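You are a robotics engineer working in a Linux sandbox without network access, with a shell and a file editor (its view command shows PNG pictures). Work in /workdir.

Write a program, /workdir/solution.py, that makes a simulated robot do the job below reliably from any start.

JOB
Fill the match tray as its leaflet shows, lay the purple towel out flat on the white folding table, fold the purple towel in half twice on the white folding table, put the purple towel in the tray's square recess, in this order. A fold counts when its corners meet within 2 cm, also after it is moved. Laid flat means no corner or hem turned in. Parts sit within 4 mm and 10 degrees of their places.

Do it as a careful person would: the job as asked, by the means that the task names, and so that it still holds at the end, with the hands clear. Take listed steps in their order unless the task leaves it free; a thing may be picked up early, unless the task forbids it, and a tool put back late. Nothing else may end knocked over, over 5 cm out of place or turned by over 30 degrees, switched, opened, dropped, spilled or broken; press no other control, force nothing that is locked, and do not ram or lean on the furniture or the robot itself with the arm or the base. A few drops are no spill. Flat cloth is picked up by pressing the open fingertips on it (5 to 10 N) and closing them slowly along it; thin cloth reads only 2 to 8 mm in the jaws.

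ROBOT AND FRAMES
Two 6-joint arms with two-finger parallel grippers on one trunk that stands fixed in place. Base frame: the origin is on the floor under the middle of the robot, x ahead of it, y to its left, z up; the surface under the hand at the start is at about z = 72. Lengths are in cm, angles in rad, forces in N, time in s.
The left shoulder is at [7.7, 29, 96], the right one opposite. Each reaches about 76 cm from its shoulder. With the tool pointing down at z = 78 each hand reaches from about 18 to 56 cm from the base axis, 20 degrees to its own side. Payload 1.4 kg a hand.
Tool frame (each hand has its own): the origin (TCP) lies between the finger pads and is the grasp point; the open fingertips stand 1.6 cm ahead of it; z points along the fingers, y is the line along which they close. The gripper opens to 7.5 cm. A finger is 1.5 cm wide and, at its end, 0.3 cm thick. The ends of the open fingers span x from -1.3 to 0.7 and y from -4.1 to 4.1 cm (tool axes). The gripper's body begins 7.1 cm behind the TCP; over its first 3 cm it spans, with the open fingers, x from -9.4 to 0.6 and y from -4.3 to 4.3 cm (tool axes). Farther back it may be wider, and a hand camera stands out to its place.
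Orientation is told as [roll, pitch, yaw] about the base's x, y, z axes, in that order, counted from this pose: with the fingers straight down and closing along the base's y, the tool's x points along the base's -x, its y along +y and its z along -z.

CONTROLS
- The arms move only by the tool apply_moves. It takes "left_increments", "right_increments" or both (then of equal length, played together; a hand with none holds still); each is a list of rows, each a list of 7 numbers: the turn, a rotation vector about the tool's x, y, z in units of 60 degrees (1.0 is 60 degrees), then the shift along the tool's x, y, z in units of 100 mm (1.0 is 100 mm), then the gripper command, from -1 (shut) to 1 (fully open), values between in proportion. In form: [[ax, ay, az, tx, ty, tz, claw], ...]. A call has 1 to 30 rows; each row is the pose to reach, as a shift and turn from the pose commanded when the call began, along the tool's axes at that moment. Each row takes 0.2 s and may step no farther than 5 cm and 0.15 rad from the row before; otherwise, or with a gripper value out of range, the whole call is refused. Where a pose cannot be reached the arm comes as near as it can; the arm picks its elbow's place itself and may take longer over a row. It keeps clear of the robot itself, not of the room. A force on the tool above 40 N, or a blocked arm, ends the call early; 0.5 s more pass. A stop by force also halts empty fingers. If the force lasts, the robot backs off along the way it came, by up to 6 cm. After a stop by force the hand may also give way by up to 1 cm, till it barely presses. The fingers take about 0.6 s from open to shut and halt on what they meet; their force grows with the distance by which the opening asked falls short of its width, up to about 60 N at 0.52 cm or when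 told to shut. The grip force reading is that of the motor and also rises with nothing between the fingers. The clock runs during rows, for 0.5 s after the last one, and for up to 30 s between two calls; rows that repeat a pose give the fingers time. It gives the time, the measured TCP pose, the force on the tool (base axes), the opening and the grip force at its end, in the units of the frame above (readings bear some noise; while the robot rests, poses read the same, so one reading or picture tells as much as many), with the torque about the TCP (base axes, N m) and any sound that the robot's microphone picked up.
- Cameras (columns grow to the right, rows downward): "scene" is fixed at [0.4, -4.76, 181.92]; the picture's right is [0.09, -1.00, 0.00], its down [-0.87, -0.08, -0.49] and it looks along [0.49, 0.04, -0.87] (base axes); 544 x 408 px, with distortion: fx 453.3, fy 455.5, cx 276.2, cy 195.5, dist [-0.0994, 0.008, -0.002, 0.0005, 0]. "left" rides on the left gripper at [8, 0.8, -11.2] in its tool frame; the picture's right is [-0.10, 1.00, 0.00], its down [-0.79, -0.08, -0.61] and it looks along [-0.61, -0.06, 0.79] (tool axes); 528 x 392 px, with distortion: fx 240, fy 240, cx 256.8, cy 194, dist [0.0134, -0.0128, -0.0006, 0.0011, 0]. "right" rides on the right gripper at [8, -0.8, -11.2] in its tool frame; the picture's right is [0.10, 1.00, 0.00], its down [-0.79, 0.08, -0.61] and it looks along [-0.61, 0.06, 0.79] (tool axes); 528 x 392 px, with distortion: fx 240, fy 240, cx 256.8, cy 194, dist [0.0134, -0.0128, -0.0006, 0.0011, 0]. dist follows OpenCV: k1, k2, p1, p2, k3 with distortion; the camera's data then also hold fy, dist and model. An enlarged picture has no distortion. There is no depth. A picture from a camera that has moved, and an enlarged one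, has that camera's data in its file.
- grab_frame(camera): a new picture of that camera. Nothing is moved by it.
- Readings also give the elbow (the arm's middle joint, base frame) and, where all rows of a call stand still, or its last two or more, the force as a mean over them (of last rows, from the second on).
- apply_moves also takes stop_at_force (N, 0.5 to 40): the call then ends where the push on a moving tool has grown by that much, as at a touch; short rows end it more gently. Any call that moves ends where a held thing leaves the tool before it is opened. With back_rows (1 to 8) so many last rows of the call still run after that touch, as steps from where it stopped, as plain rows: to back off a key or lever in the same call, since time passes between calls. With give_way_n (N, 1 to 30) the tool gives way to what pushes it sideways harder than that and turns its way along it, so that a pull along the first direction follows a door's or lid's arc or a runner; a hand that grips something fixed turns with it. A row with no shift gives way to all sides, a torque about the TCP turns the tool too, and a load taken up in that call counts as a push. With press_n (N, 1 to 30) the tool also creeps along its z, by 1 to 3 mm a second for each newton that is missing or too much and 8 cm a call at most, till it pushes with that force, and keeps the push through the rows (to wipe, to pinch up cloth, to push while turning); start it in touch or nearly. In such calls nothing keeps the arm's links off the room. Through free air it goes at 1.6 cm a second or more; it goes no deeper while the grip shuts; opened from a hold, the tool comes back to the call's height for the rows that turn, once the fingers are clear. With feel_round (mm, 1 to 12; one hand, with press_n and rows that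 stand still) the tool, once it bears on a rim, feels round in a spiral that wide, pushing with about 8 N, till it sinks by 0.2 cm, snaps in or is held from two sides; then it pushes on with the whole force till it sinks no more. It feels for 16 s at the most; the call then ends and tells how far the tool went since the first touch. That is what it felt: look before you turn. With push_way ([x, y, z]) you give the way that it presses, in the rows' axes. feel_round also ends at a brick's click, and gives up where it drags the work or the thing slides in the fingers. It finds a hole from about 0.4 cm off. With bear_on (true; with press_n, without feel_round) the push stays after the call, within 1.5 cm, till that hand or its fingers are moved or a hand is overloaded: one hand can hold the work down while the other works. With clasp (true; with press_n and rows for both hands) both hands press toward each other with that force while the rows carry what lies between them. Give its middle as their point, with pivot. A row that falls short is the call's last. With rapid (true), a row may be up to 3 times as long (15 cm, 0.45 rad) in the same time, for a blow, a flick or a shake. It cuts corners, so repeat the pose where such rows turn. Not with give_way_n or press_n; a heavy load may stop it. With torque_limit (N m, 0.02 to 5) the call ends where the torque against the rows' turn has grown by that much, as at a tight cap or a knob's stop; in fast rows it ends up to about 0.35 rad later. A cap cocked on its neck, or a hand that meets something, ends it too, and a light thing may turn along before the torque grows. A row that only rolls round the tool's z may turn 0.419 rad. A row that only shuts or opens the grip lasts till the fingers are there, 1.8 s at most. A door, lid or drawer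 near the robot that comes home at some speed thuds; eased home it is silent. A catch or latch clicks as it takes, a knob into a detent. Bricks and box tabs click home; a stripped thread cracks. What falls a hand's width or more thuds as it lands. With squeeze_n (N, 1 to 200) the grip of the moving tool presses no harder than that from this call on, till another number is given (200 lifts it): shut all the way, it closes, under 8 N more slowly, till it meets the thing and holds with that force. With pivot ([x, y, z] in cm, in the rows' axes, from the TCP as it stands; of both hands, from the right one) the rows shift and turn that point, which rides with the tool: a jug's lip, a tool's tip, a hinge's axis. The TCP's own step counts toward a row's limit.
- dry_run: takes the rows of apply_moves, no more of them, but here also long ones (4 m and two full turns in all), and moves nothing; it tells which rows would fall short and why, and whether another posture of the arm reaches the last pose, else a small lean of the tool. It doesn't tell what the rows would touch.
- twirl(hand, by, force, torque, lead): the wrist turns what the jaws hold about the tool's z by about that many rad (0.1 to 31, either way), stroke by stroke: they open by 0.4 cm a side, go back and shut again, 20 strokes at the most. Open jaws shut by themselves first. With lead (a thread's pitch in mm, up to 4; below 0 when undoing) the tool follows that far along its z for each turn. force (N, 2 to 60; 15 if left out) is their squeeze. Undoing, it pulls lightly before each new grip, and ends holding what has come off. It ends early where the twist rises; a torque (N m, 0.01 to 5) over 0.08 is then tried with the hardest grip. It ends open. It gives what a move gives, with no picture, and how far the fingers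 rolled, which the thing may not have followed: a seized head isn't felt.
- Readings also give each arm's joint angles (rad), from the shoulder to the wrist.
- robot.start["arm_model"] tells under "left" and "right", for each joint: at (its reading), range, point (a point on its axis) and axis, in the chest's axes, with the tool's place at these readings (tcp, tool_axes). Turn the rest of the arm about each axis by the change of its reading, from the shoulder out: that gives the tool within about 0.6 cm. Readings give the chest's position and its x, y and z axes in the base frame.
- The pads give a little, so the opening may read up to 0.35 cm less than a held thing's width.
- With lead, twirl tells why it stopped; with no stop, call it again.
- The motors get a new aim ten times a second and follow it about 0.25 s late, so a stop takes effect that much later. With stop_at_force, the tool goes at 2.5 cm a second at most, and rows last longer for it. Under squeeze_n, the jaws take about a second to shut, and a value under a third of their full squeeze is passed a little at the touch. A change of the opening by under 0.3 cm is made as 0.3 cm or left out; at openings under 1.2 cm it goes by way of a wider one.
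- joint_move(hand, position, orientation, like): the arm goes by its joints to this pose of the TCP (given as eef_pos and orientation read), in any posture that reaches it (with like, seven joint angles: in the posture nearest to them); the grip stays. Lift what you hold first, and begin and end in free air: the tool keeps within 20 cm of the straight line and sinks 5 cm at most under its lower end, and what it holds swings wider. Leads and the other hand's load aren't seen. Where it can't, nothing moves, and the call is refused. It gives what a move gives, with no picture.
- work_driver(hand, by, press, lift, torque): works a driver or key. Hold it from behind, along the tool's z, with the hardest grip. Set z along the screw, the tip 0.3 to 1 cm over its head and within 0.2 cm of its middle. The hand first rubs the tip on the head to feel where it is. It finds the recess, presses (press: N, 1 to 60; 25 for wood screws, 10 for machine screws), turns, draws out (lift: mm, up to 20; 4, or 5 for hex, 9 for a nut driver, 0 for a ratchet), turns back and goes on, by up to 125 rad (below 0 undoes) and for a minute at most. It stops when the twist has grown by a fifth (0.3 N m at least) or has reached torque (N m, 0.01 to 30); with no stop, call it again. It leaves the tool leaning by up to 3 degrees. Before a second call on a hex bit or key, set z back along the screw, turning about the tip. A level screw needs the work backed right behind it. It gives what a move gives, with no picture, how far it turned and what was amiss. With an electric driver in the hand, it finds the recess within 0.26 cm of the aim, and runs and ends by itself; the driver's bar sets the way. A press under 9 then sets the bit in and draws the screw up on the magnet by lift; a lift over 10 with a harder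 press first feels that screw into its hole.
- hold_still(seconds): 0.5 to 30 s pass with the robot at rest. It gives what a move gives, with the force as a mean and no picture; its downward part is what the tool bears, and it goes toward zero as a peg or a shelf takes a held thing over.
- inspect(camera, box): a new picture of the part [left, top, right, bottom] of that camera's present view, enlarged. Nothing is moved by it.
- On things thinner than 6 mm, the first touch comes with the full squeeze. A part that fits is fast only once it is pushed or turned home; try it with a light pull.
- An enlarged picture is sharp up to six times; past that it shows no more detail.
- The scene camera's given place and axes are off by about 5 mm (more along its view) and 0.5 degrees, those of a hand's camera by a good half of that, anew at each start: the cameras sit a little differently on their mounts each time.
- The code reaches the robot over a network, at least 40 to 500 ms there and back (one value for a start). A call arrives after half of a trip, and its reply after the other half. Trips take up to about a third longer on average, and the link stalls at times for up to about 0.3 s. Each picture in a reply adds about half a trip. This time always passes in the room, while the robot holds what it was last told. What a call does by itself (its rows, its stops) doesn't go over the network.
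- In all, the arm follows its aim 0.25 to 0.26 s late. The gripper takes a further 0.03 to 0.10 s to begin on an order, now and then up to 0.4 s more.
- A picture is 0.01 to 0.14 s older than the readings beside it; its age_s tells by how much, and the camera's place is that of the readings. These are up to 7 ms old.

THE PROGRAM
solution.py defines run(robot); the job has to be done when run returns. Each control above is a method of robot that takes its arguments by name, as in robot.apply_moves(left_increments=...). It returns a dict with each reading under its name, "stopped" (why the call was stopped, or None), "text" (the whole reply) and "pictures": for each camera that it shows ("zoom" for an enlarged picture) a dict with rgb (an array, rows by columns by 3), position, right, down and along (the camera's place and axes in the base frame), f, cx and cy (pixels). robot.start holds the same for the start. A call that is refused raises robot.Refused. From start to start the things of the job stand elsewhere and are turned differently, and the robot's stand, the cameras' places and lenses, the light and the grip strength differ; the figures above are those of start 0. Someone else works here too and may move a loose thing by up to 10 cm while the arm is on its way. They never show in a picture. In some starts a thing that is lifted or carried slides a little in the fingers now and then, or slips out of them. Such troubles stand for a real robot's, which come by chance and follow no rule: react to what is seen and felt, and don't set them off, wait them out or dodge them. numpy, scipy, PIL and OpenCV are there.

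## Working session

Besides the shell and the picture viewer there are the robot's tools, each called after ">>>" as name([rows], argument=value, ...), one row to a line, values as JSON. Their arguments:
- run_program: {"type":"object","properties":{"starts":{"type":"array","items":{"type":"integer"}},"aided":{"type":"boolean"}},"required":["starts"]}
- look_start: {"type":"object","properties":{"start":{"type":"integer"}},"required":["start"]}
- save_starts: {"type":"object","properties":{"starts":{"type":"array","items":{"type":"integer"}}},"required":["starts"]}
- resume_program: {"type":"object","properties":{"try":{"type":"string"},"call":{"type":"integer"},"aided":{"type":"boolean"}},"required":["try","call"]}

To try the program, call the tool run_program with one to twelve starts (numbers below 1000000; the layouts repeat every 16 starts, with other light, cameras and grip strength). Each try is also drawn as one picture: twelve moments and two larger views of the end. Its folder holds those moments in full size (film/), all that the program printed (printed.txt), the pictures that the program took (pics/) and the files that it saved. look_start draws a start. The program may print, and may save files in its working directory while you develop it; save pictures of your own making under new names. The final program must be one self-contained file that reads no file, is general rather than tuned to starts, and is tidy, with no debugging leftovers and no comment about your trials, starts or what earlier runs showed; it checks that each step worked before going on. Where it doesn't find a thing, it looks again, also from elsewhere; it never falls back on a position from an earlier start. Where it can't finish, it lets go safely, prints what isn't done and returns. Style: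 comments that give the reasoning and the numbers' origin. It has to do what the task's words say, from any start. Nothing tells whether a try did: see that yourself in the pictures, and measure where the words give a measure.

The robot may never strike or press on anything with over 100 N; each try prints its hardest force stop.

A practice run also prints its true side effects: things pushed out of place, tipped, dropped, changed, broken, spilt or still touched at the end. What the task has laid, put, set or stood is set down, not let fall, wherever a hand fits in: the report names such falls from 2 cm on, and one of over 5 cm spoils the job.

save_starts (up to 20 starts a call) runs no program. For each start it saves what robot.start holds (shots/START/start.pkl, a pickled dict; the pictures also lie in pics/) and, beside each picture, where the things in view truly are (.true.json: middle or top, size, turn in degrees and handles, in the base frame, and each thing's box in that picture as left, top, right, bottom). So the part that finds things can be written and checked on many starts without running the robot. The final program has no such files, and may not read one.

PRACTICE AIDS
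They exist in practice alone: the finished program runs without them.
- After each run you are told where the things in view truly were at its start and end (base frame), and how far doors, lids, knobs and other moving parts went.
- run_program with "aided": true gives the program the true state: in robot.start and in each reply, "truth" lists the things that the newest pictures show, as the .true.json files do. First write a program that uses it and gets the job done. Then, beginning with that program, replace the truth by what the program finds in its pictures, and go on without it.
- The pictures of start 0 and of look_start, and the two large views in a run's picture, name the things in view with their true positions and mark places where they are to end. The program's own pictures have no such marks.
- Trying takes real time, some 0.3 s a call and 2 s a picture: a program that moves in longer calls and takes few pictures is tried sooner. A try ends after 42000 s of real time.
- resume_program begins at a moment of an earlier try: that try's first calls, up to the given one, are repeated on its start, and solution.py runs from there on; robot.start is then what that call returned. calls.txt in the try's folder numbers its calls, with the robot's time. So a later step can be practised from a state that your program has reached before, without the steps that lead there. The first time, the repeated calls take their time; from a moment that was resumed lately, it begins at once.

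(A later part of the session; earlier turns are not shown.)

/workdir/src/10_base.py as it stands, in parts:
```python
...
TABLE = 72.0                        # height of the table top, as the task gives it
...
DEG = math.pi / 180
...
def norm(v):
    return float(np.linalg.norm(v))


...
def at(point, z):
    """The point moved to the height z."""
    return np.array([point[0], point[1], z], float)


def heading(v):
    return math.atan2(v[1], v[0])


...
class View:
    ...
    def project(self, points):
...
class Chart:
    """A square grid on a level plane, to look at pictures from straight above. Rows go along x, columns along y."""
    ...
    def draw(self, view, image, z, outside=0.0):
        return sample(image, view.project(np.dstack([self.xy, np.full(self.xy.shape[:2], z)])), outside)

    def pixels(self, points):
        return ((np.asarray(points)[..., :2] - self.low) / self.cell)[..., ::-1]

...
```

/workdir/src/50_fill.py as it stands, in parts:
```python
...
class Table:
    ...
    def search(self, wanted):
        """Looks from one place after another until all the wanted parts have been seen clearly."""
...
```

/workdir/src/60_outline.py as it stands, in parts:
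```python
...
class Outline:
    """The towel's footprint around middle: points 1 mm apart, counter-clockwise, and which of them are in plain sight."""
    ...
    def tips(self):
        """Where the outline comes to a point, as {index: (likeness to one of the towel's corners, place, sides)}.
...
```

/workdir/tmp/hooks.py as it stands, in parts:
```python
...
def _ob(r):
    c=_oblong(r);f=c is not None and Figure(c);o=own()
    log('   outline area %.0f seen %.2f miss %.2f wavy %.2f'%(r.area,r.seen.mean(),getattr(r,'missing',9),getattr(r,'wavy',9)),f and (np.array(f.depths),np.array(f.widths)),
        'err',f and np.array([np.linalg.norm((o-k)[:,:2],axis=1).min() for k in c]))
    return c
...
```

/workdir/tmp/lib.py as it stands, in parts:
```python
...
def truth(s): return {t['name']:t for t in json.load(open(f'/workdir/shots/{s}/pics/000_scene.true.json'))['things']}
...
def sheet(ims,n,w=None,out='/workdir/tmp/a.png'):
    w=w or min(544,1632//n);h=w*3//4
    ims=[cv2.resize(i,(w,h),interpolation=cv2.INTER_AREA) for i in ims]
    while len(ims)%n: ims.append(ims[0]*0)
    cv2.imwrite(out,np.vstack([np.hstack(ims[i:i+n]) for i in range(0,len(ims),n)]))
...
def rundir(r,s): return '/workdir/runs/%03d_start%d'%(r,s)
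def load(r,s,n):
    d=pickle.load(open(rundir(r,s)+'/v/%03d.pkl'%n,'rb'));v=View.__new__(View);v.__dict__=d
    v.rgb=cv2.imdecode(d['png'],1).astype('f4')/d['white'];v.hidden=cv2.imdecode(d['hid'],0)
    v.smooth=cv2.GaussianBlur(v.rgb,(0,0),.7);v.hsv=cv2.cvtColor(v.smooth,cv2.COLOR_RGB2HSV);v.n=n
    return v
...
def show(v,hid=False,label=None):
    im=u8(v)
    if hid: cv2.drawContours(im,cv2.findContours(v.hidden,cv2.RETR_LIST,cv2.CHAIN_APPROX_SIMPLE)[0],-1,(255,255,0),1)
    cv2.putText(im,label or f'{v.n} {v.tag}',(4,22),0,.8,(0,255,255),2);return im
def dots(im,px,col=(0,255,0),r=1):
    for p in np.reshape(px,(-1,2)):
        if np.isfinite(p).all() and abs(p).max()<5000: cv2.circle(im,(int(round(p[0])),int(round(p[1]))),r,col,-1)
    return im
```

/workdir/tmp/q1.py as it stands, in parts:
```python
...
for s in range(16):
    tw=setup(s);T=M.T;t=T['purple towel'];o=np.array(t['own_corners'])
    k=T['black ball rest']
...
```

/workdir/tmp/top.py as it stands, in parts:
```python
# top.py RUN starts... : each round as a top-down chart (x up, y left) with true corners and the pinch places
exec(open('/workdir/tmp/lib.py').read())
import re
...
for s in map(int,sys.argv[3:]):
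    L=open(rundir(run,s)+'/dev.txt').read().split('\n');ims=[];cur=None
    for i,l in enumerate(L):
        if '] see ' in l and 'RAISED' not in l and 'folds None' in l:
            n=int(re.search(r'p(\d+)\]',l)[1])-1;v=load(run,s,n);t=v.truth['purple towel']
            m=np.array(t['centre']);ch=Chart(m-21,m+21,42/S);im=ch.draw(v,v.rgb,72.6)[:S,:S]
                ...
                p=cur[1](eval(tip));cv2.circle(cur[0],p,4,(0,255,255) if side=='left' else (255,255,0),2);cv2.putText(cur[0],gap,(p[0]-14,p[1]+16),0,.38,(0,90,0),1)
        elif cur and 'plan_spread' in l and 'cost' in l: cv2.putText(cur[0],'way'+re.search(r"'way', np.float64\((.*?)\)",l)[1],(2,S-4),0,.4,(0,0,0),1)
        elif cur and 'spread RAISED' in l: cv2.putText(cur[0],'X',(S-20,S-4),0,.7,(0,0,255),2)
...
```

View /workdir/tmp/a.png

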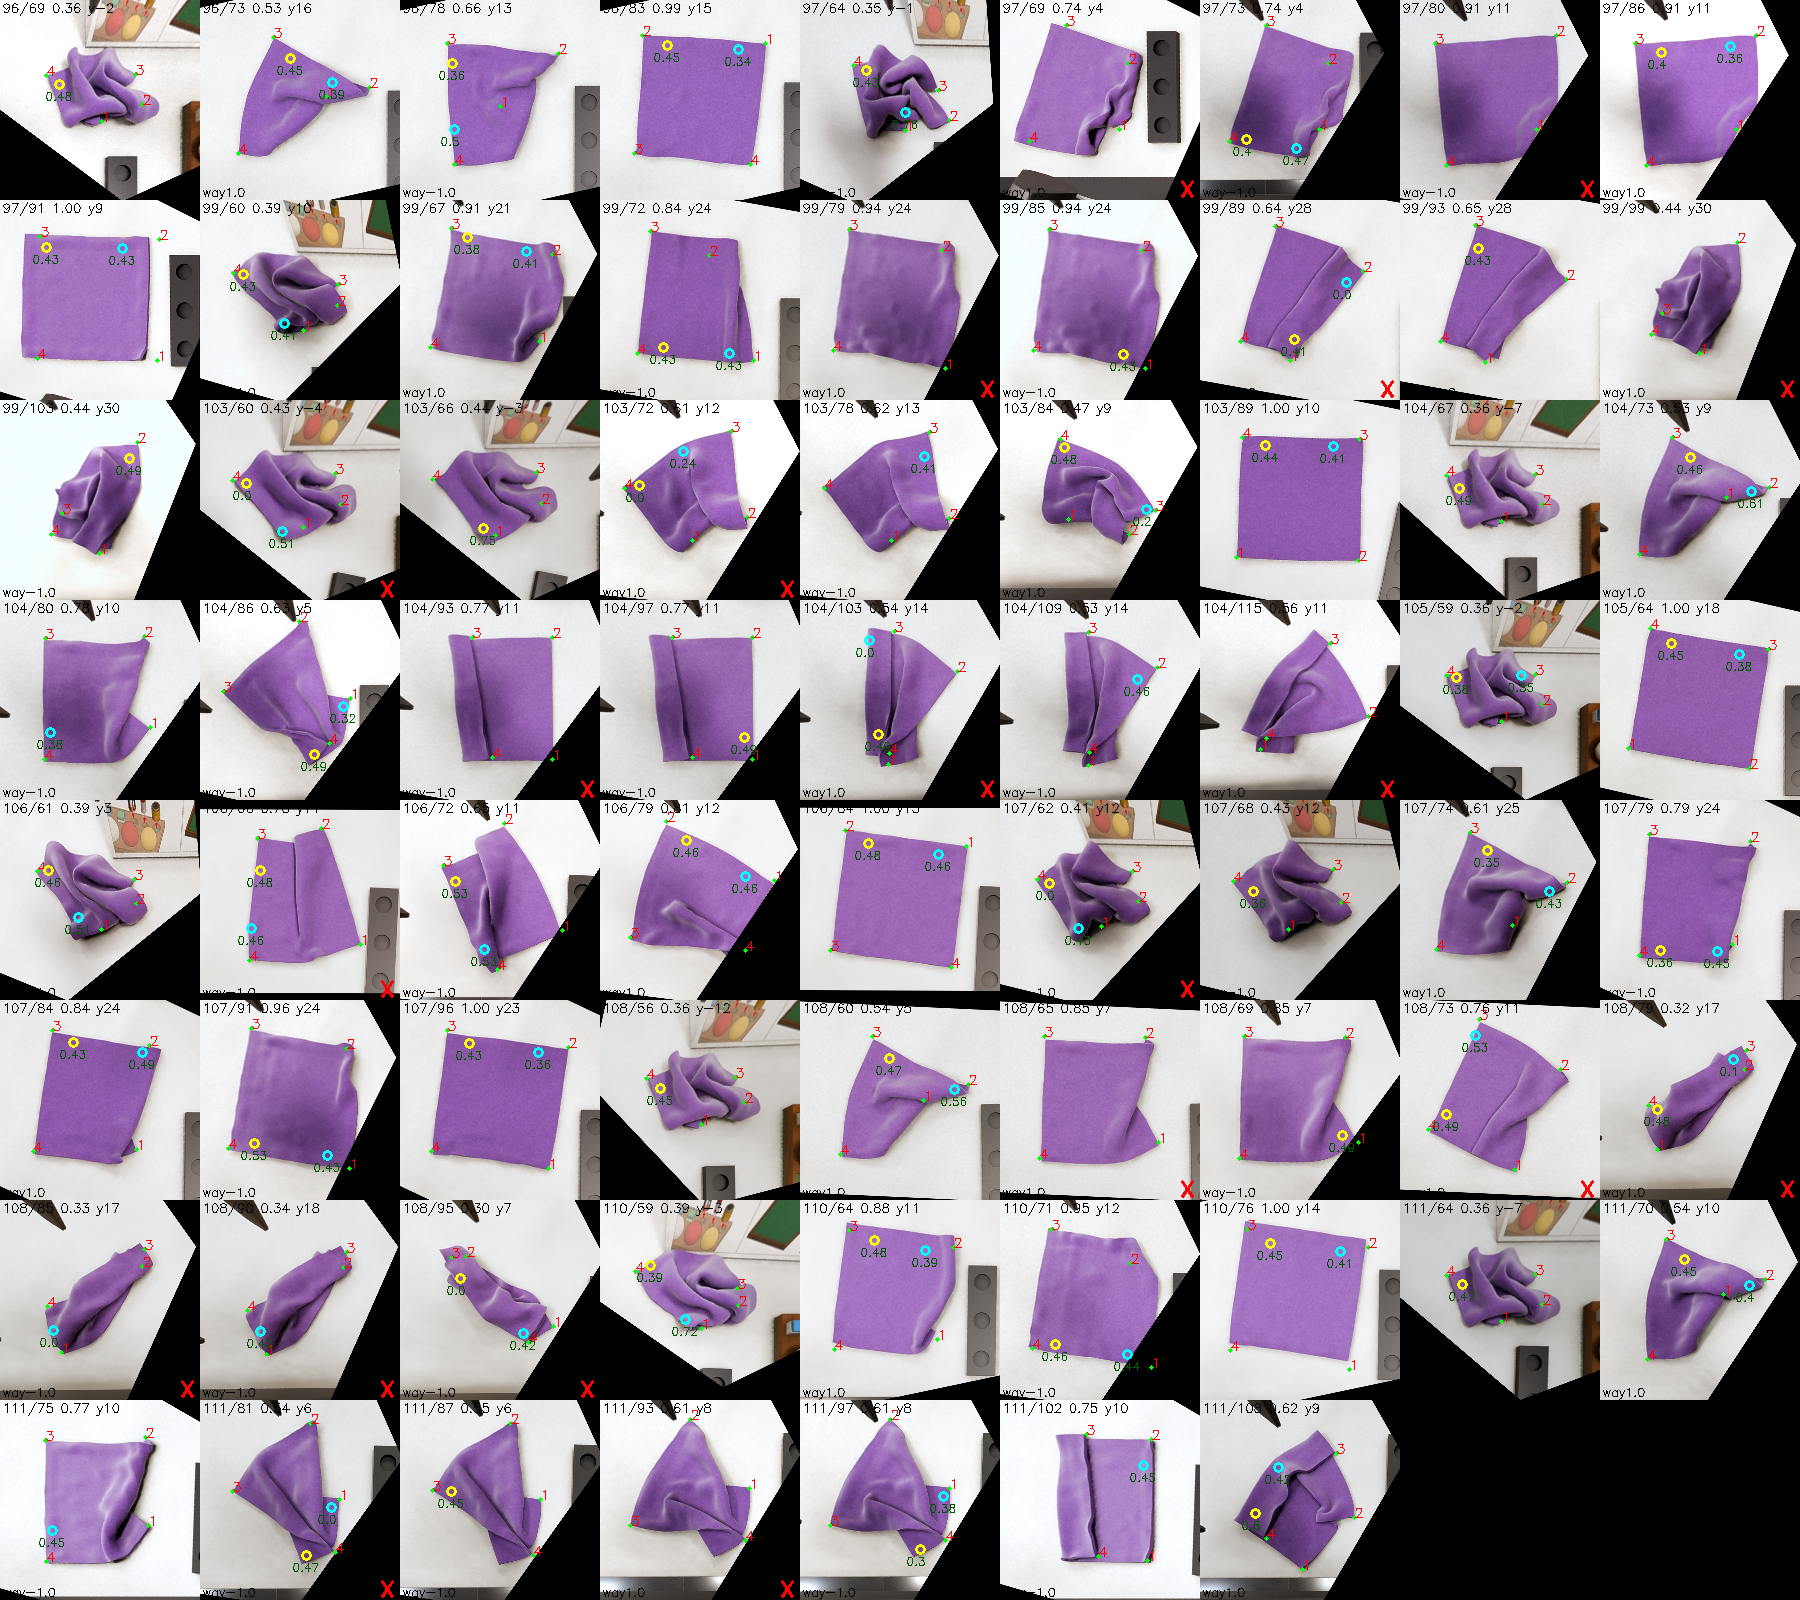

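```bash
cd /workdir && cat > tmp/q2.py <<'E'
exec(open('/workdir/tmp/lib.py').read())
import re
ims=[]
for run,ss in (24,(96,97,99,103,104,105,106,107,108,110,111)),(15,(0,1,3,6,9,10,11,13,14,20,21)):
  for s in ss:
    try: L=open(rundir(run,s)+'/dev.txt').read().split('\n')
    except: continue
    ns=[]
    for l in L:
        if 'outline area' in l: ns.append(int(re.search(r'p(\d+)\]',l)[1])-1)
        if '] see ' in l: break
    for n in ns:
        v=load(run,s,n);t=v.truth['purple towel'];o=np.array(t['own_corners']);m=at(t['centre'],TABLE)
        O=Outline([v],m,28,1);tips=O.tips()
        out=[]
        for i,(l,p,sd) in sorted(tips.items(),key=lambda k:-k[1][0])[:4]:
            d=np.linalg.norm((o-p)[:,:2],axis=1);out.append('%s:%.2f(%d)'%(d.argmin()+1 if d.min()<2.2 else '-',l,heading(sum(sd))/DEG))
        print(run,s,v.cam[0],n,'seen %.2f'%O.seen.mean(),*out,end=' | ')
        if run==24 and v.cam!='scene' and len(ims)<12:
            ch=Chart(m-15,m+15,.1);im=np.clip(ch.draw(v,v.rgb,72.5)[::-1,::-1,::-1]*235,0,255).astype('u1').copy()
            for k,c in enumerate(o): q=(299-ch.pixels(c)).astype(int).tolist();cv2.circle(im,q,2,(0,255,0),-1);cv2.putText(im,str(k+1),q,0,.5,(0,0,255),1)
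            cv2.putText(im,'%d %s'%(s,v.cam),(2,14),0,.5,(0,0,0),1);ims.append(im[:300,:300])
    print()
while len(ims)%4: ims.append(ims[0]*0)
cv2.imwrite('tmp/a.png',np.vstack([np.hstack(ims[i:i+4]) for i in range(0,len(ims),4)]))
E
python3 tmp/q2.py
```

```text
24 96 s 67 seen 1.00 4:0.66(64) 3:0.63(-76) -:0.47(-112) -:0.09(61) | 24 96 r 68 seen 1.00 4:0.51(61) 2:0.51(-112) 3:0.40(-79) -:0.08(-15) | 24 96 l 69 seen 1.00 4:0.73(62) 3:0.30(-73) -:0.22(-10) -:0.16(177) | 
24 97 s 62 seen 1.00 -:0.78(52) -:0.67(-134) -:0.57(-110) -:0.52(-1) | 24 97 l 63 seen 1.00 1:0.87(-133) 4:0.62(49) 2:0.62(-105) -:0.23(171) | 24 97 r 64 seen 1.00 1:0.75(-135) 2:0.70(-109) 4:0.45(50) -:0.45(-90) | 
24 99 s 58 seen 1.00 4:0.77(77) -:0.13(157) -:0.12(-104) 3:0.00(-74) | 24 99 l 59 seen 1.00 4:0.77(75) -:0.09(155) 3:0.03(-101) -:0.01(-134) | 24 99 r 60 seen 1.00 4:0.47(71) 2:0.24(-104) -:0.08(-7) -:0.01(51) | 
24 103 s 58 seen 1.00 4:0.77(87) -:0.60(159) 3:0.59(-71) -:0.17(-109) | 24 103 r 59 seen 1.00 4:0.68(81) 3:0.39(-74) 2:0.34(-108) -:0.27(161) | 24 103 l 60 seen 1.00 4:0.70(84) -:0.37(149) -:0.05(-15) -:0.02(-43) | 
24 104 s 65 seen 1.00 -:0.60(124) -:0.33(28) 3:0.08(-83) 2:0.04(-105) | 24 104 r 66 seen 1.00 4:0.65(63) -:0.47(-112) 3:0.46(-78) -:0.24(-3) | 24 104 l 67 seen 1.00 -:0.82(43) 4:0.72(64) -:0.07(173) -:0.01(-20) | 
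24 105 s 57 seen 1.00 4:0.81(64) 3:0.56(-76) -:0.43(-114) -:0.15(63) | 24 105 r 58 seen 1.00 4:0.54(61) 3:0.48(-80) -:0.42(-112) -:0.04(-8) | 24 105 l 59 seen 1.00 4:0.77(63) -:0.16(174) -:0.15(-6) 3:0.07(-73) | 
24 106 s 59 seen 1.00 4:0.81(81) -:0.65(152) 3:0.39(-79) -:0.20(-101) | 24 106 l 60 seen 1.00 4:0.70(81) -:0.63(68) -:0.49(161) -:0.16(144) | 24 106 r 61 seen 1.00 4:0.49(75) -:0.19(160) -:0.16(-98) -:0.14(-66) | 
24 107 s 60 seen 1.00 4:0.69(81) 3:0.37(-67) -:0.29(-103) -:0.17(177) | 24 107 l 61 seen 1.00 4:0.77(79) -:0.31(177) 3:0.25(-70) -:0.14(-105) | 24 107 r 62 seen 1.00 4:0.67(76) 3:0.55(-72) -:0.54(-101) -:0.22(9) | 
24 108 s 54 seen 1.00 4:0.78(65) 3:0.65(-81) -:0.50(-111) -:0.16(62) | 24 108 r 55 seen 1.00 -:0.71(-109) 4:0.64(63) 3:0.47(-82) -:0.08(-8) | 24 108 l 56 seen 1.00 4:0.83(64) -:0.64(45) -:0.16(170) -:0.10(-15) | 
24 110 s 57 seen 1.00 4:0.78(71) -:0.19(150) 2:0.11(-103) 2:0.00(-155) | 24 110 r 58 seen 1.00 4:0.57(65) -:0.16(-7) 2:0.16(-107) -:0.02(67) | 24 110 l 59 seen 1.00 4:0.75(68) 3:0.25(-108) -:0.05(132) -:0.02(-7) | 
24 111 s 62 seen 1.00 -:0.62(-105) 4:0.41(60) -:0.36(30) 3:0.16(-80) | 24 111 r 63 seen 1.00 4:0.60(60) 3:0.44(-80) 2:0.43(-112) -:0.13(166) | 24 111 l 64 seen 1.00 4:0.87(62) 3:0.34(-74) -:0.12(174) -:0.05(-10) | 
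15 0 s 57 seen 1.00 4:0.77(63) 3:0.62(-77) -:0.48(-113) -:0.06(-170) | 15 0 r 58 seen 1.00 4:0.48(61) 2:0.42(-112) 3:0.35(-80) -:0.15(-14) | 15 0 l 59 seen 1.00 4:0.84(62) 3:0.18(-75) -:0.15(-10) -:0.09(170) | 
15 1 s 61 seen 1.00 2:0.78(-107) 4:0.72(52) 3:0.42(-127) 1:0.40(-135) | 15 1 r 62 seen 1.00 1:0.72(-133) 2:0.56(-110) 4:0.53(49) 3:0.22(-119) | 15 1 l 63 seen 1.00 1:0.96(-135) 2:0.72(-106) 4:0.59(50) -:0.24(172) | 
15 3 s 63 seen 1.00 4:0.79(77) -:0.14(157) -:0.13(-104) 3:0.00(-74) | 15 3 l 64 seen 1.00 4:0.67(76) -:0.10(154) -:0.05(1) 3:0.05(-4) | 15 3 r 65 seen 1.00 4:0.43(71) 2:0.16(-102) -:0.14(-141) -:0.05(-6) | 
15 6 s 59 seen 1.00 4:0.73(77) -:0.23(155) -:0.14(166) -:0.05(-107) | 15 6 r 60 seen 1.00 4:0.61(71) -:0.10(75) -:0.08(-108) -:0.07(-13) | 15 6 l 61 seen 1.00 4:0.70(76) -:0.14(141) -:0.01(-27) -:0.01(-9) | 
15 9 s 57 seen 1.00 4:0.46(61) 2:0.39(-106) -:0.32(34) 3:0.16(-82) | 15 9 r 58 seen 1.00 3:0.52(-79) 2:0.46(-113) 4:0.29(60) -:0.06(19) | 15 9 l 59 seen 1.00 4:0.76(62) -:0.15(-11) -:0.13(172) 2:0.06(7) | 
15 10 s 53 seen 1.00 4:0.76(82) -:0.71(152) 3:0.44(-80) -:0.23(-99) | 15 10 l 54 seen 1.00 4:0.69(81) -:0.19(145) -:0.08(151) -:0.06(-18) | 15 10 r 55 seen 1.00 4:0.41(76) -:0.36(161) -:0.14(-100) 3:0.13(-75) | 
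15 11 s 60 seen 1.00 4:0.58(77) -:0.55(-96) 3:0.20(-74) -:0.03(-164) | 15 11 l 61 seen 1.00 4:0.82(80) 3:0.28(-69) -:0.27(177) -:0.17(-104) | 15 11 r 62 seen 1.00 4:0.53(75) -:0.48(-101) 3:0.45(-72) -:0.31(11) | 
15 13 s 59 seen 1.00 4:0.84(69) -:0.12(-105) -:0.01(154) -:0.00(124) | 15 13 r 60 seen 1.00 4:0.65(68) 2:0.28(-106) -:0.20(50) -:0.16(107) | 15 13 l 61 seen 1.00 4:0.67(69) -:0.27(30) -:0.23(-20) 3:0.20(-118) | 
15 20 s 17 seen 1.00 4:0.72(84) -:0.69(159) 3:0.38(-82) -:0.12(-103) | 15 20 r 18 seen 1.00 -:0.71(165) 4:0.69(79) -:0.24(169) -:0.16(72) | 15 20 l 19 seen 1.00 4:0.69(83) -:0.05(-156) 3:0.05(-27) -:0.05(153) | 
15 21 s 16 seen 1.00 4:0.70(65) -:0.46(-110) 3:0.45(-80) -:0.12(66) | 15 21 r 17 seen 1.00 1:0.70(-126) 4:0.65(63) -:0.48(-109) 3:0.47(-81) | 15 21 l 18 seen 1.00 4:0.75(64) 1:0.56(-124) -:0.11(177) -:0.09(-116) | 
```

View /workdir/tmp/a.png

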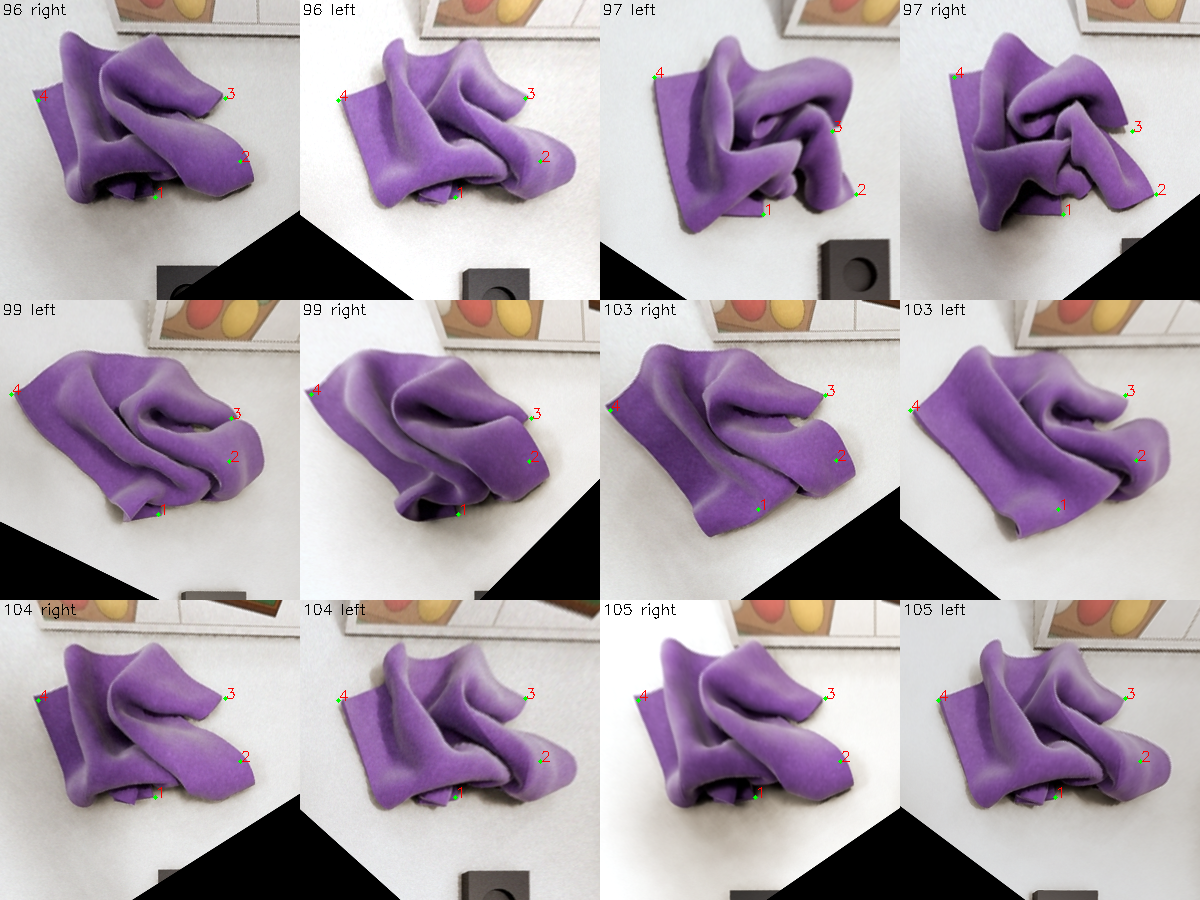

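```bash
cd /workdir && cat > tmp/q3.py <<'E'
exec(open('/workdir/tmp/lib.py').read())
import re
ims=[]
for s,n0 in (96,73),(96,78),(104,73),(108,60),(111,70),(99,67),(99,72),(107,74),(107,79),(107,84),(110,64),(105,59):
    for n in range(n0+1,n0+6):
        v=load(24,s,n)
        if v.tag.startswith('spread') and v.cam=='scene':
            o=np.array(v.truth['purple towel']['own_corners']);print(s,n0,(o-[0,0,72.3]).round(0).astype(int).tolist());ims.append(show(v,label='%d/%d'%(s,n0)));break
sheet(ims,4,400)
E
python3 tmp/q3.py; grep -h "RAISED\|STOP" runs/024_start{99,104,108,111}/dev.txt | cut -c1-100 | awk '{$1="";$2="";$3="";print}' | sed 's/.*\] //' | sort | uniq -c
```

```text
96 73 [[30, 12, 11], [23, 8, 26], [23, 27, 26], [22, 26, 2]]
96 78 [[63, 0, 1], [66, 23, 2], [61, 21, 21], [57, 2, 22]]
104 73 [[28, 3, 5], [23, 1, 26], [22, 21, 26], [21, 21, 2]]
108 60 [[27, -2, 3], [22, -3, 26], [22, 17, 27], [25, 17, 2]]
111 70 [[28, 3, 4], [22, 0, 25], [22, 21, 26], [24, 20, 2]]
99 67 [[16, 16, 2], [21, 23, 22], [26, 36, 25], [22, 37, 1]]
99 72 [[59, 9, 23], [60, 15, 1], [62, 32, 1], [60, 31, 23]]
107 74 [[26, 18, 4], [21, 17, 26], [21, 38, 27], [21, 37, 2]]
107 79 [[57, 17, 20], [64, 12, 0], [63, 32, 0], [62, 32, 26]]
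107 84 [[19, 15, 2], [20, 19, 26], [22, 38, 27], [22, 37, 2]]
110 64 [[17, 4, 2], [22, 10, 23], [22, 27, 25], [20, 24, 2]]
105 59 [[21, 33, 3], [23, 10, 1], [20, 13, 25], [22, 26, 26]]
      1 PLAY STOP fell short [('left', array([25.65, 24.87, 99.5 ]), array([ 28.19, 23.36
      8 follow RAISED Mishap()
      6 pinch RAISED Mishap()
     14 spread RAISED Mishap()
```

View /workdir/tmp/a.png

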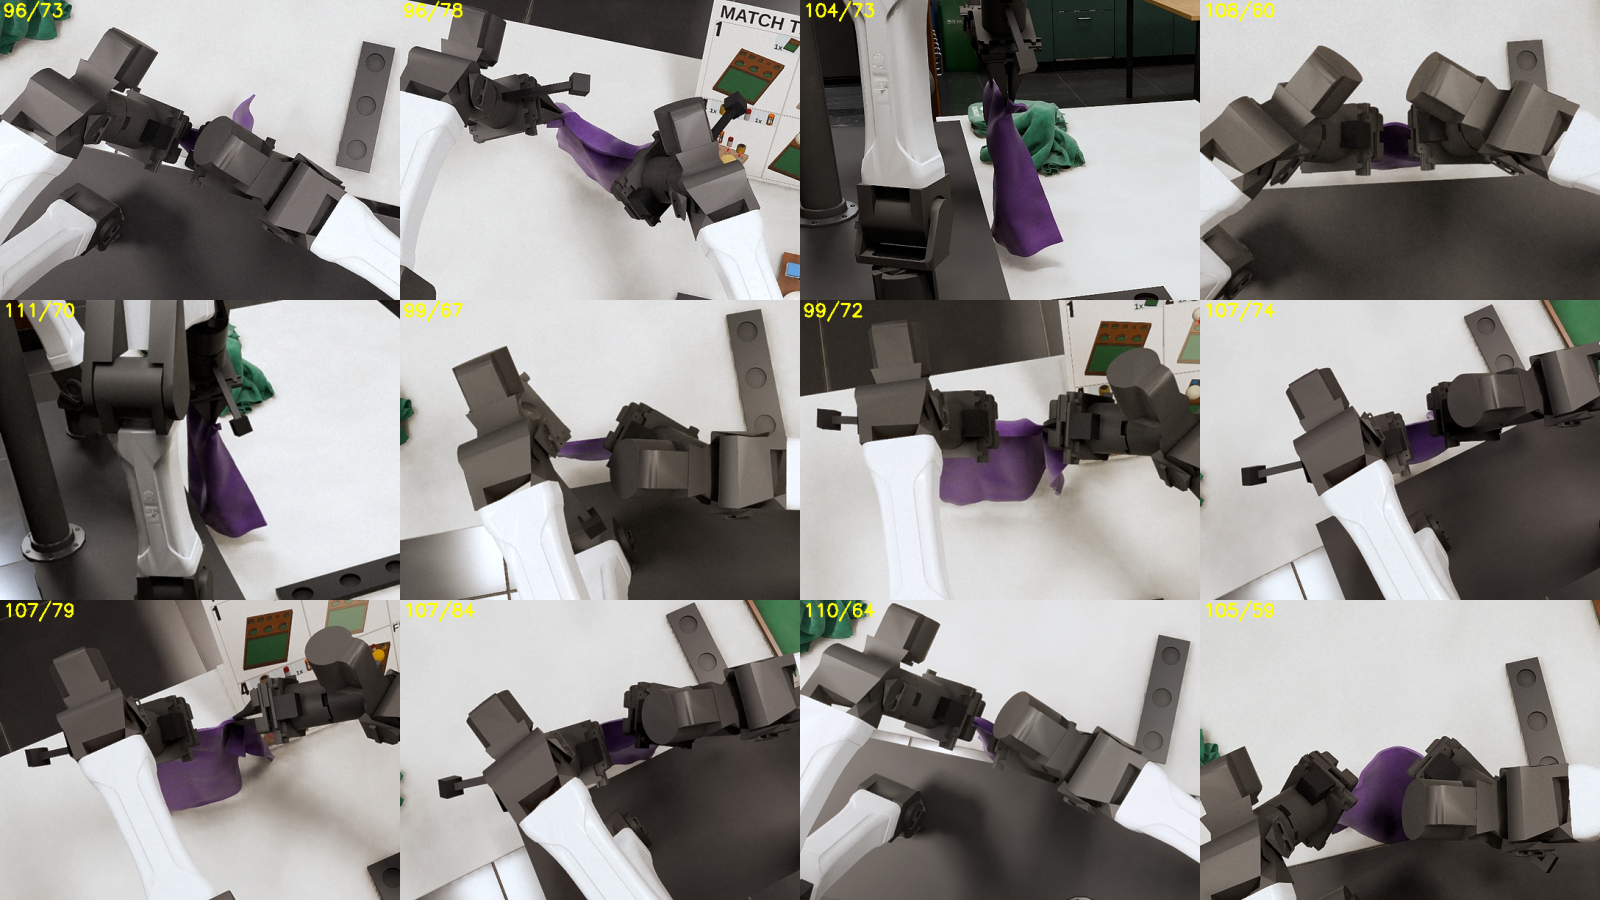

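```bash
cd /workdir && for s in 99 104 106 108 111; do echo == $s; grep -B4 "RAISED" runs/024_start$s/dev.txt | grep -v "spread RAISED\|^--\|   pinch \|own \[" | grep "plan_spread.*cost\|found_by\|RAISED\|STOP" | sed 's/array//g; s/np.float64//g; s/^\[[^]]*\]//; s/  */ /g' | cut -c1-210 | awk '!seen[$0]++ || /RAISED/' ; done; grep -h "plan_spread.*cost" runs/024_start{96,106}/dev.txt | sed 's/array//g; s/np.float64//g; s/  */ /g' | cut -c1-230 | sed -n '3p;5p'
```

```text
== 99
 plan_spread [(2, ([56.02, 33.86])), (1, ([52.98, 13.51]))] ['cost', 3.1, 'way', (1.0), [('left', (-99, 10), (-98, 10)), ('right', (71, 41), (72, 41))]]
 found_by left [56.02 33.86 72. ] [ 0.01 -0.06 0. ] to true [-0.13 0.3 0.8 ]
 found_by right [52.98 13.51 72. ] None to true None
 pinch RAISED Mishap()
 follow RAISED Mishap()
 plan_spread [(2, ([26.8 , 28.36])), (2, ([48.41, 22.45]))] ['cost', 8.6, 'way', (1.0), [('left', (36, 25), (-243, 10)), ('right', (75, 41), (77, 41))]]
 pinch RAISED Mishap()
== 104
 plan_spread [(2, ([54.94, 21.64])), (2, ([28.64, 18.77]))] ['cost', 5.3, 'way', (-1.0), [('left', (-124, -7), (-40, -7)), ('right', (26, 36), (-250, 36))]]
 pinch RAISED Mishap()
 follow RAISED Mishap()
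 plan_spread [(2, ([48.09, 7.65])), (1, ([38.52, 17. ]))] ['cost', 4.9, 'way', (1.0), [('left', (-44, 41), (-100, 41)), ('right', (6, 25), (-30, 25))]]
 pinch RAISED Mishap()
== 106
 STOPPED stopped in row 4 (left hand): the held thing left the tool; the commanded pose is now the measured one
 PLAY STOP stopped in row 4 (left hand): the held thing left the tool; the commanded pose is now the measured one [('left', ([48.19, 18.78, 81.9 ]), ([59.3 , 18. , 99.67])), ('right', ([35.39, 19.33, 81.8 ]), (
 follow RAISED Mishap()
== 108
 plan_spread [(2, ([52.32, 17.82])), (2, ([27.1, 18.7]))] ['cost', 7.2, 'way', (1.0), [('left', (-52, 31), (-110, 25)), ('right', (38, 41), (-40, 31))]]
 pinch RAISED Mishap()
 follow RAISED Mishap()
 follow RAISED Mishap()
 follow RAISED Mishap()
 follow RAISED Mishap()
 follow RAISED Mishap()
== 111
 follow RAISED Mishap()
 plan_spread [(2, ([51.22, 9.59])), (1, ([40.2 , 17.97]))] ['cost', 5.8, 'way', (1.0), [('left', (-37, 41), (-90, 41)), ('right', (13, 31), (-30, 31))]]
 pinch RAISED Mishap()
[ 461.5 1962 p79] plan_spread [(2, ([54.25, 23.43])), (2, ([28.9 , 22.12]))] ['cost', 5.8, 'way', (-1.0), [('left', (52, 2), (-248, -15)), ('right', (52, 31), (-218, 25))]]
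[ 437.2 1756 p67] plan_spread [(2, ([54.25, 19.17])), (2, ([28.9 , 21.22]))] ['cost', 5.9, 'way', (-1.0), [('left', (-56, 2), (32, 2)), ('right', (34, 41), (-238, 41))]]
```

```bash
cd /workdir && cat tmp/fo.py && python3 tmp/fo.py 024 96 97 103 105 106 107 110 2>&1 | cut -c1-250 || true
```

```text
# fo.py RUN starts: corner offsets after each fold / stow, in the towel's axes (ahead,left), relative to the bottom near-right corner
import sys,re,numpy as np
np.set_printoptions(precision=1,suppress=True,linewidth=200,floatmode='fixed',sign=' ')
for s in sys.argv[2:]:
    L=open(f'/workdir/runs/{sys.argv[1]}_start{s}/dev.txt').read().split('\n');last=None;n=0;pend=False
    for i,l in enumerate(L):
        if '] fold True' in l: pend=True;n+=1
        if 'TRUE open' in l or 'CORNERS' in l:
            o=np.array(eval(re.search(r'(\[\[.*\]\])',l)[1]));op=float(l.split('open')[1].split()[0])
            if op>0.93:
                m=o.mean(0);e=[o[1]-o[0],o[2]-o[1]];a=max([k*x for x in e for k in(1,-1)],key=lambda x:x[0]);a=a/np.linalg.norm(a);lf=np.cross([0,0,1],a);A=np.array([a,lf,[0,0,1]])
                idx={(i,j):int((o@(i*a+j*lf)).argmax()) for i in(1,-1) for j in(1,-1)};order=[idx[-1,-1],idx[1,-1],idx[1,1],idx[-1,1]];n=0;o0=o
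            elif pend or 'CORNERS' in l:
                p=(o[order]-[0,0,72.3])@A.T
                if n==1: print(s,'fold1 R',p[1]-p[0],'L',p[2]-p[3],'moved',((o-o0)[order]@A.T)[[0,3],:2].ravel())
                else: print(s,'  fold2' if pend else '  later',*(q-p[0]*[1,1,0] for q in p),'max %.2f'%max(np.hypot(*(x-y)[:2]) for x in p for y in p))
            pend=False
96 fold1 R [-1.8  1.8 -0.3] L [ 0.6  0.6  0.7] moved [ 1.4 -0.8  0.4  0.1]
96   fold2 [ 0.0  0.0  1.7] [-1.6 -0.2  0.9] [ 1.0  1.3  0.8] [ 0.3  0.5  0.1] max 3.00
96   later [ 0.0  0.0  2.1] [-0.5  1.2  1.2] [ 2.0  3.4  1.3] [ 0.9  2.4  0.5] max 3.97
96   later [ 0.0  0.0  2.1] [-0.5  1.2  1.2] [ 2.0  3.4  1.3] [ 0.9  2.4  0.5] max 3.97
97 fold1 R [-1.9  2.5  0.0] L [ 0.6  1.1  1.2] moved [ 0.7 -0.4  0.0 -0.1]
97   fold2 [ 0.0  0.0  1.6] [-1.3 -0.8  0.4] [ 1.0  0.8  0.5] [ 0.4 -0.4  0.0] max 2.88
97   later [ 0.0  0.0  1.6] [-1.3 -0.8  0.4] [ 1.0  0.8  0.5] [ 0.4 -0.4  0.0] max 2.88
103 fold1 R [-1.8  1.6  0.2] L [ 0.7  0.7  0.3] moved [ 1.0 -0.5  0.3 -0.3]
103   fold2 [ 0.0  0.0  2.5] [-1.6  0.4  1.6] [-0.3  0.2  0.1] [-1.1 -0.5  0.0] max 1.68
103   later [ 0.0  0.0  3.0] [-1.2  1.6  2.6] [ 0.3  4.3  2.2] [ 0.1  3.8  1.7] max 4.31
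103   later [ 0.0  0.0  3.0] [-1.2  1.6  2.6] [ 0.3  4.3  2.2] [ 0.1  3.8  1.7] max 4.31
105 fold1 R [-0.8  1.0  1.0] L [ 0.4  0.4  0.7] moved [ 0.4 -0.0  0.5 -0.0]
105   fold2 [ 0.0  0.0  2.5] [-0.7  1.0  1.2] [-0.7  0.8  0.5] [-1.0  0.4  0.0] max 1.23
105   later [ 0.0  0.0  2.8] [-0.6  1.2  1.6] [-0.5  1.1  0.8] [-1.0  0.7  0.4] max 1.37
105   later [ 0.0  0.0  2.8] [-0.6  1.2  1.6] [-0.5  1.1  0.8] [-1.0  0.7  0.4] max 1.37
106 fold1 R [-0.6  0.4  1.0] L [ 0.4  0.5  0.8] moved [ 0.2  0.1  0.6  0.2]
106   fold2 [ 0.0  0.0  2.5] [ 0.0  1.0  1.2] [ 0.3  0.5  0.6] [-0.2  0.1  0.1] max 1.00
106   later [ 0.0  0.0  2.9] [-0.1  1.4  1.6] [ 0.3  1.2  1.0] [-0.3  0.6  0.5] max 1.40
106   later [ 0.0  0.0  2.9] [-0.1  1.4  1.6] [ 0.3  1.2  1.0] [-0.3  0.6  0.5] max 1.40
107 fold1 R [-0.7  1.3  1.5] L [ 1.2  0.3  0.5] moved [ 0.8 -0.7  0.3  0.1]
107   fold2 [ 0.0  0.0  2.1] [-0.6  0.1  0.6] [ 0.8  0.5  0.5] [-0.4  0.0  0.1] max 1.51
107   later [ 0.0  0.0  4.2] [-1.0  1.2  3.3] [-0.7  3.4  3.0] [-1.5  2.7  2.8] max 3.50
107   later [ 0.0  0.0  4.2] [-1.0  1.2  3.3] [-0.7  3.4  3.0] [-1.5  2.7  2.8] max 3.50
110 fold1 R [-0.3  1.3  1.7] L [ 1.0  0.4  0.4] moved [ 0.6 -0.1  0.6  0.1]
110   fold2 [ 0.0  0.0  1.7] [-0.2  0.3  0.7] [ 1.2  1.1  0.6] [ 0.3  0.8  0.4] max 1.71
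110   later [ 0.0  0.0  1.9] [ 0.5  1.5  1.0] [ 2.1  2.8  1.0] [ 1.1  3.1  0.8] max 3.47
110   later [ 0.0  0.0  1.9] [ 0.5  1.5  1.0] [ 2.1  2.8  1.0] [ 1.1  3.1  0.8] max 3.47
```

```bash
cd /workdir && cat > tmp/q4.py <<'E'
exec(open('/workdir/tmp/lib.py').read())
import re
ims=[]
for s in 96,97,103,107:
    L=open(rundir(24,s)+'/dev.txt').read().split('\n')
    i=next(i for i,l in enumerate(L) if '] fold True' in l);n=int(re.search(r'p(\d+)\]',L[i])[1])
    vs=[load(24,s,k) for k in range(n-9,n+3)]
    pre=[v for v in vs if v.cam=='right' and v.n<n][-2:];post=[v for v in vs if v.n>=n+1][:1]
    for v in pre+post:
        o=np.array(v.truth['purple towel']['own_corners']);im=show(v,label='%d %d %s'%(s,v.n,v.tag));dots(im,v.project(o),r=2)
        if v.cam=='scene':
            k=o[np.argsort(o[:,1])[:2]].mean(0);c=v.project(k).astype(int);im=cv2.resize(cv2.getRectSubPix(im,(200,150),(float(c[0]-30),float(c[1]-20))),(544,408),interpolation=cv2.INTER_CUBIC)
        ims.append(im)
    if s in(96,103):
        j=max(k for k in range(i) if 'TRUE open' in L[k])
        for l in L[j:i+1]:
            if 'own [' in l or 'TRUE' in l or 'release r' in l or '] pinch' in l or 'follow 7' in l: print(re.sub(r'array|np.float64|^\[[^]]*\]','',re.sub(' +',' ',l))[:250])
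sheet(ims,3,460)
E
python3 tmp/q4.py
```

```text
 TRUE open 0.99 top 73.1 [[53.6, 0.9, 73.1], [55.4, 26.6, 72.3], [30.5, 28.4, 72.5], [28.2, 4.0, 73.0]] maxH 35.91 max3 35.92
 pinch [('left', (-95, 18), 'gap', 0.45, 'tip', ([53.31, 21.5 , 72.29]), 'bite', ([-3.2, -4.7, 0. ])), ('right', (85, 31), 'gap', 0.34, 'tip', ([52.44, 6.57, 72.28]), 'bite', ([-2.49, 5.11, 0. ]))]
 own [[52.3, 2.6, 76.3], [54.5, 25.1, 74.6], [31.0, 28.5, 72.6], [29.3, 3.3, 73.0]] maxH 33.53 max3 33.74
 follow 7 [('l', ([34.11, 23.59, 73.5 ]), 'off', ([ 0. , 0.04, -0.04]), 0.45), ('r', ([32.37, 9.42, 73.74]), 'off', ([-0.02, 0.23, 0.17]), 0.34)]
 own [[34.1, 4.8, 74.2], [36.7, 27.8, 73.7], [31.0, 28.5, 72.6], [29.3, 3.3, 73.0]] maxH 25.59 max3 25.60
 release r inner 2.83 z 0.53 outer -1.12 z 0.52 gap 3.95 F [ 1.5 -0.1 -0.4]
 release r inner 2.76 z 6.39 outer -1.19 z 6.37 gap 3.95 F [-0.3 0.7 -1.3]
 TRUE open 1.0 top 73.3 [[27.5, 22.8, 73.1], [26.9, -2.9, 72.3], [52.3, -3.2, 73.3], [52.8, 21.5, 73.0]] maxH 35.93 max3 35.93
 pinch [('left', (-92, 18), 'gap', 0.44, 'tip', ([50.98, 16.57, 72.12]), 'bite', ([-3.06, -4.78, 0. ])), ('right', (88, 31), 'gap', 0.41, 'tip', ([50.75, 2.26, 72.32]), 'bite', ([-2.56, 5.05, 0. ]))]
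 own [[27.9, 22.6, 73.1], [27.8, -3.1, 72.3], [51.5, -1.6, 76.0], [52.2, 20.7, 74.7]] maxH 34.09 max3 34.17
 follow 7 [('l', ([31.56, 17.84, 73.6 ]), 'off', ([ 0.05, -0.31, 0.06]), 0.44), ('r', ([30.46, 3.12, 73.79]), 'off', ([0.13, 0.53, 0.22]), 0.41)]
 own [[27.9, 22.6, 73.1], [27.8, -3.1, 72.3], [31.7, -1.7, 74.1], [34.2, 22.0, 73.9]] maxH 25.90 max3 25.95
 release r inner 2.74 z 0.44 outer -1.27 z 0.43 gap 4.01 F [ 1.3 0.9 -0.4]
 release r inner 2.74 z 6.42 outer -1.27 z 6.44 gap 4.01 F [ 0. 0. -0.7]
```

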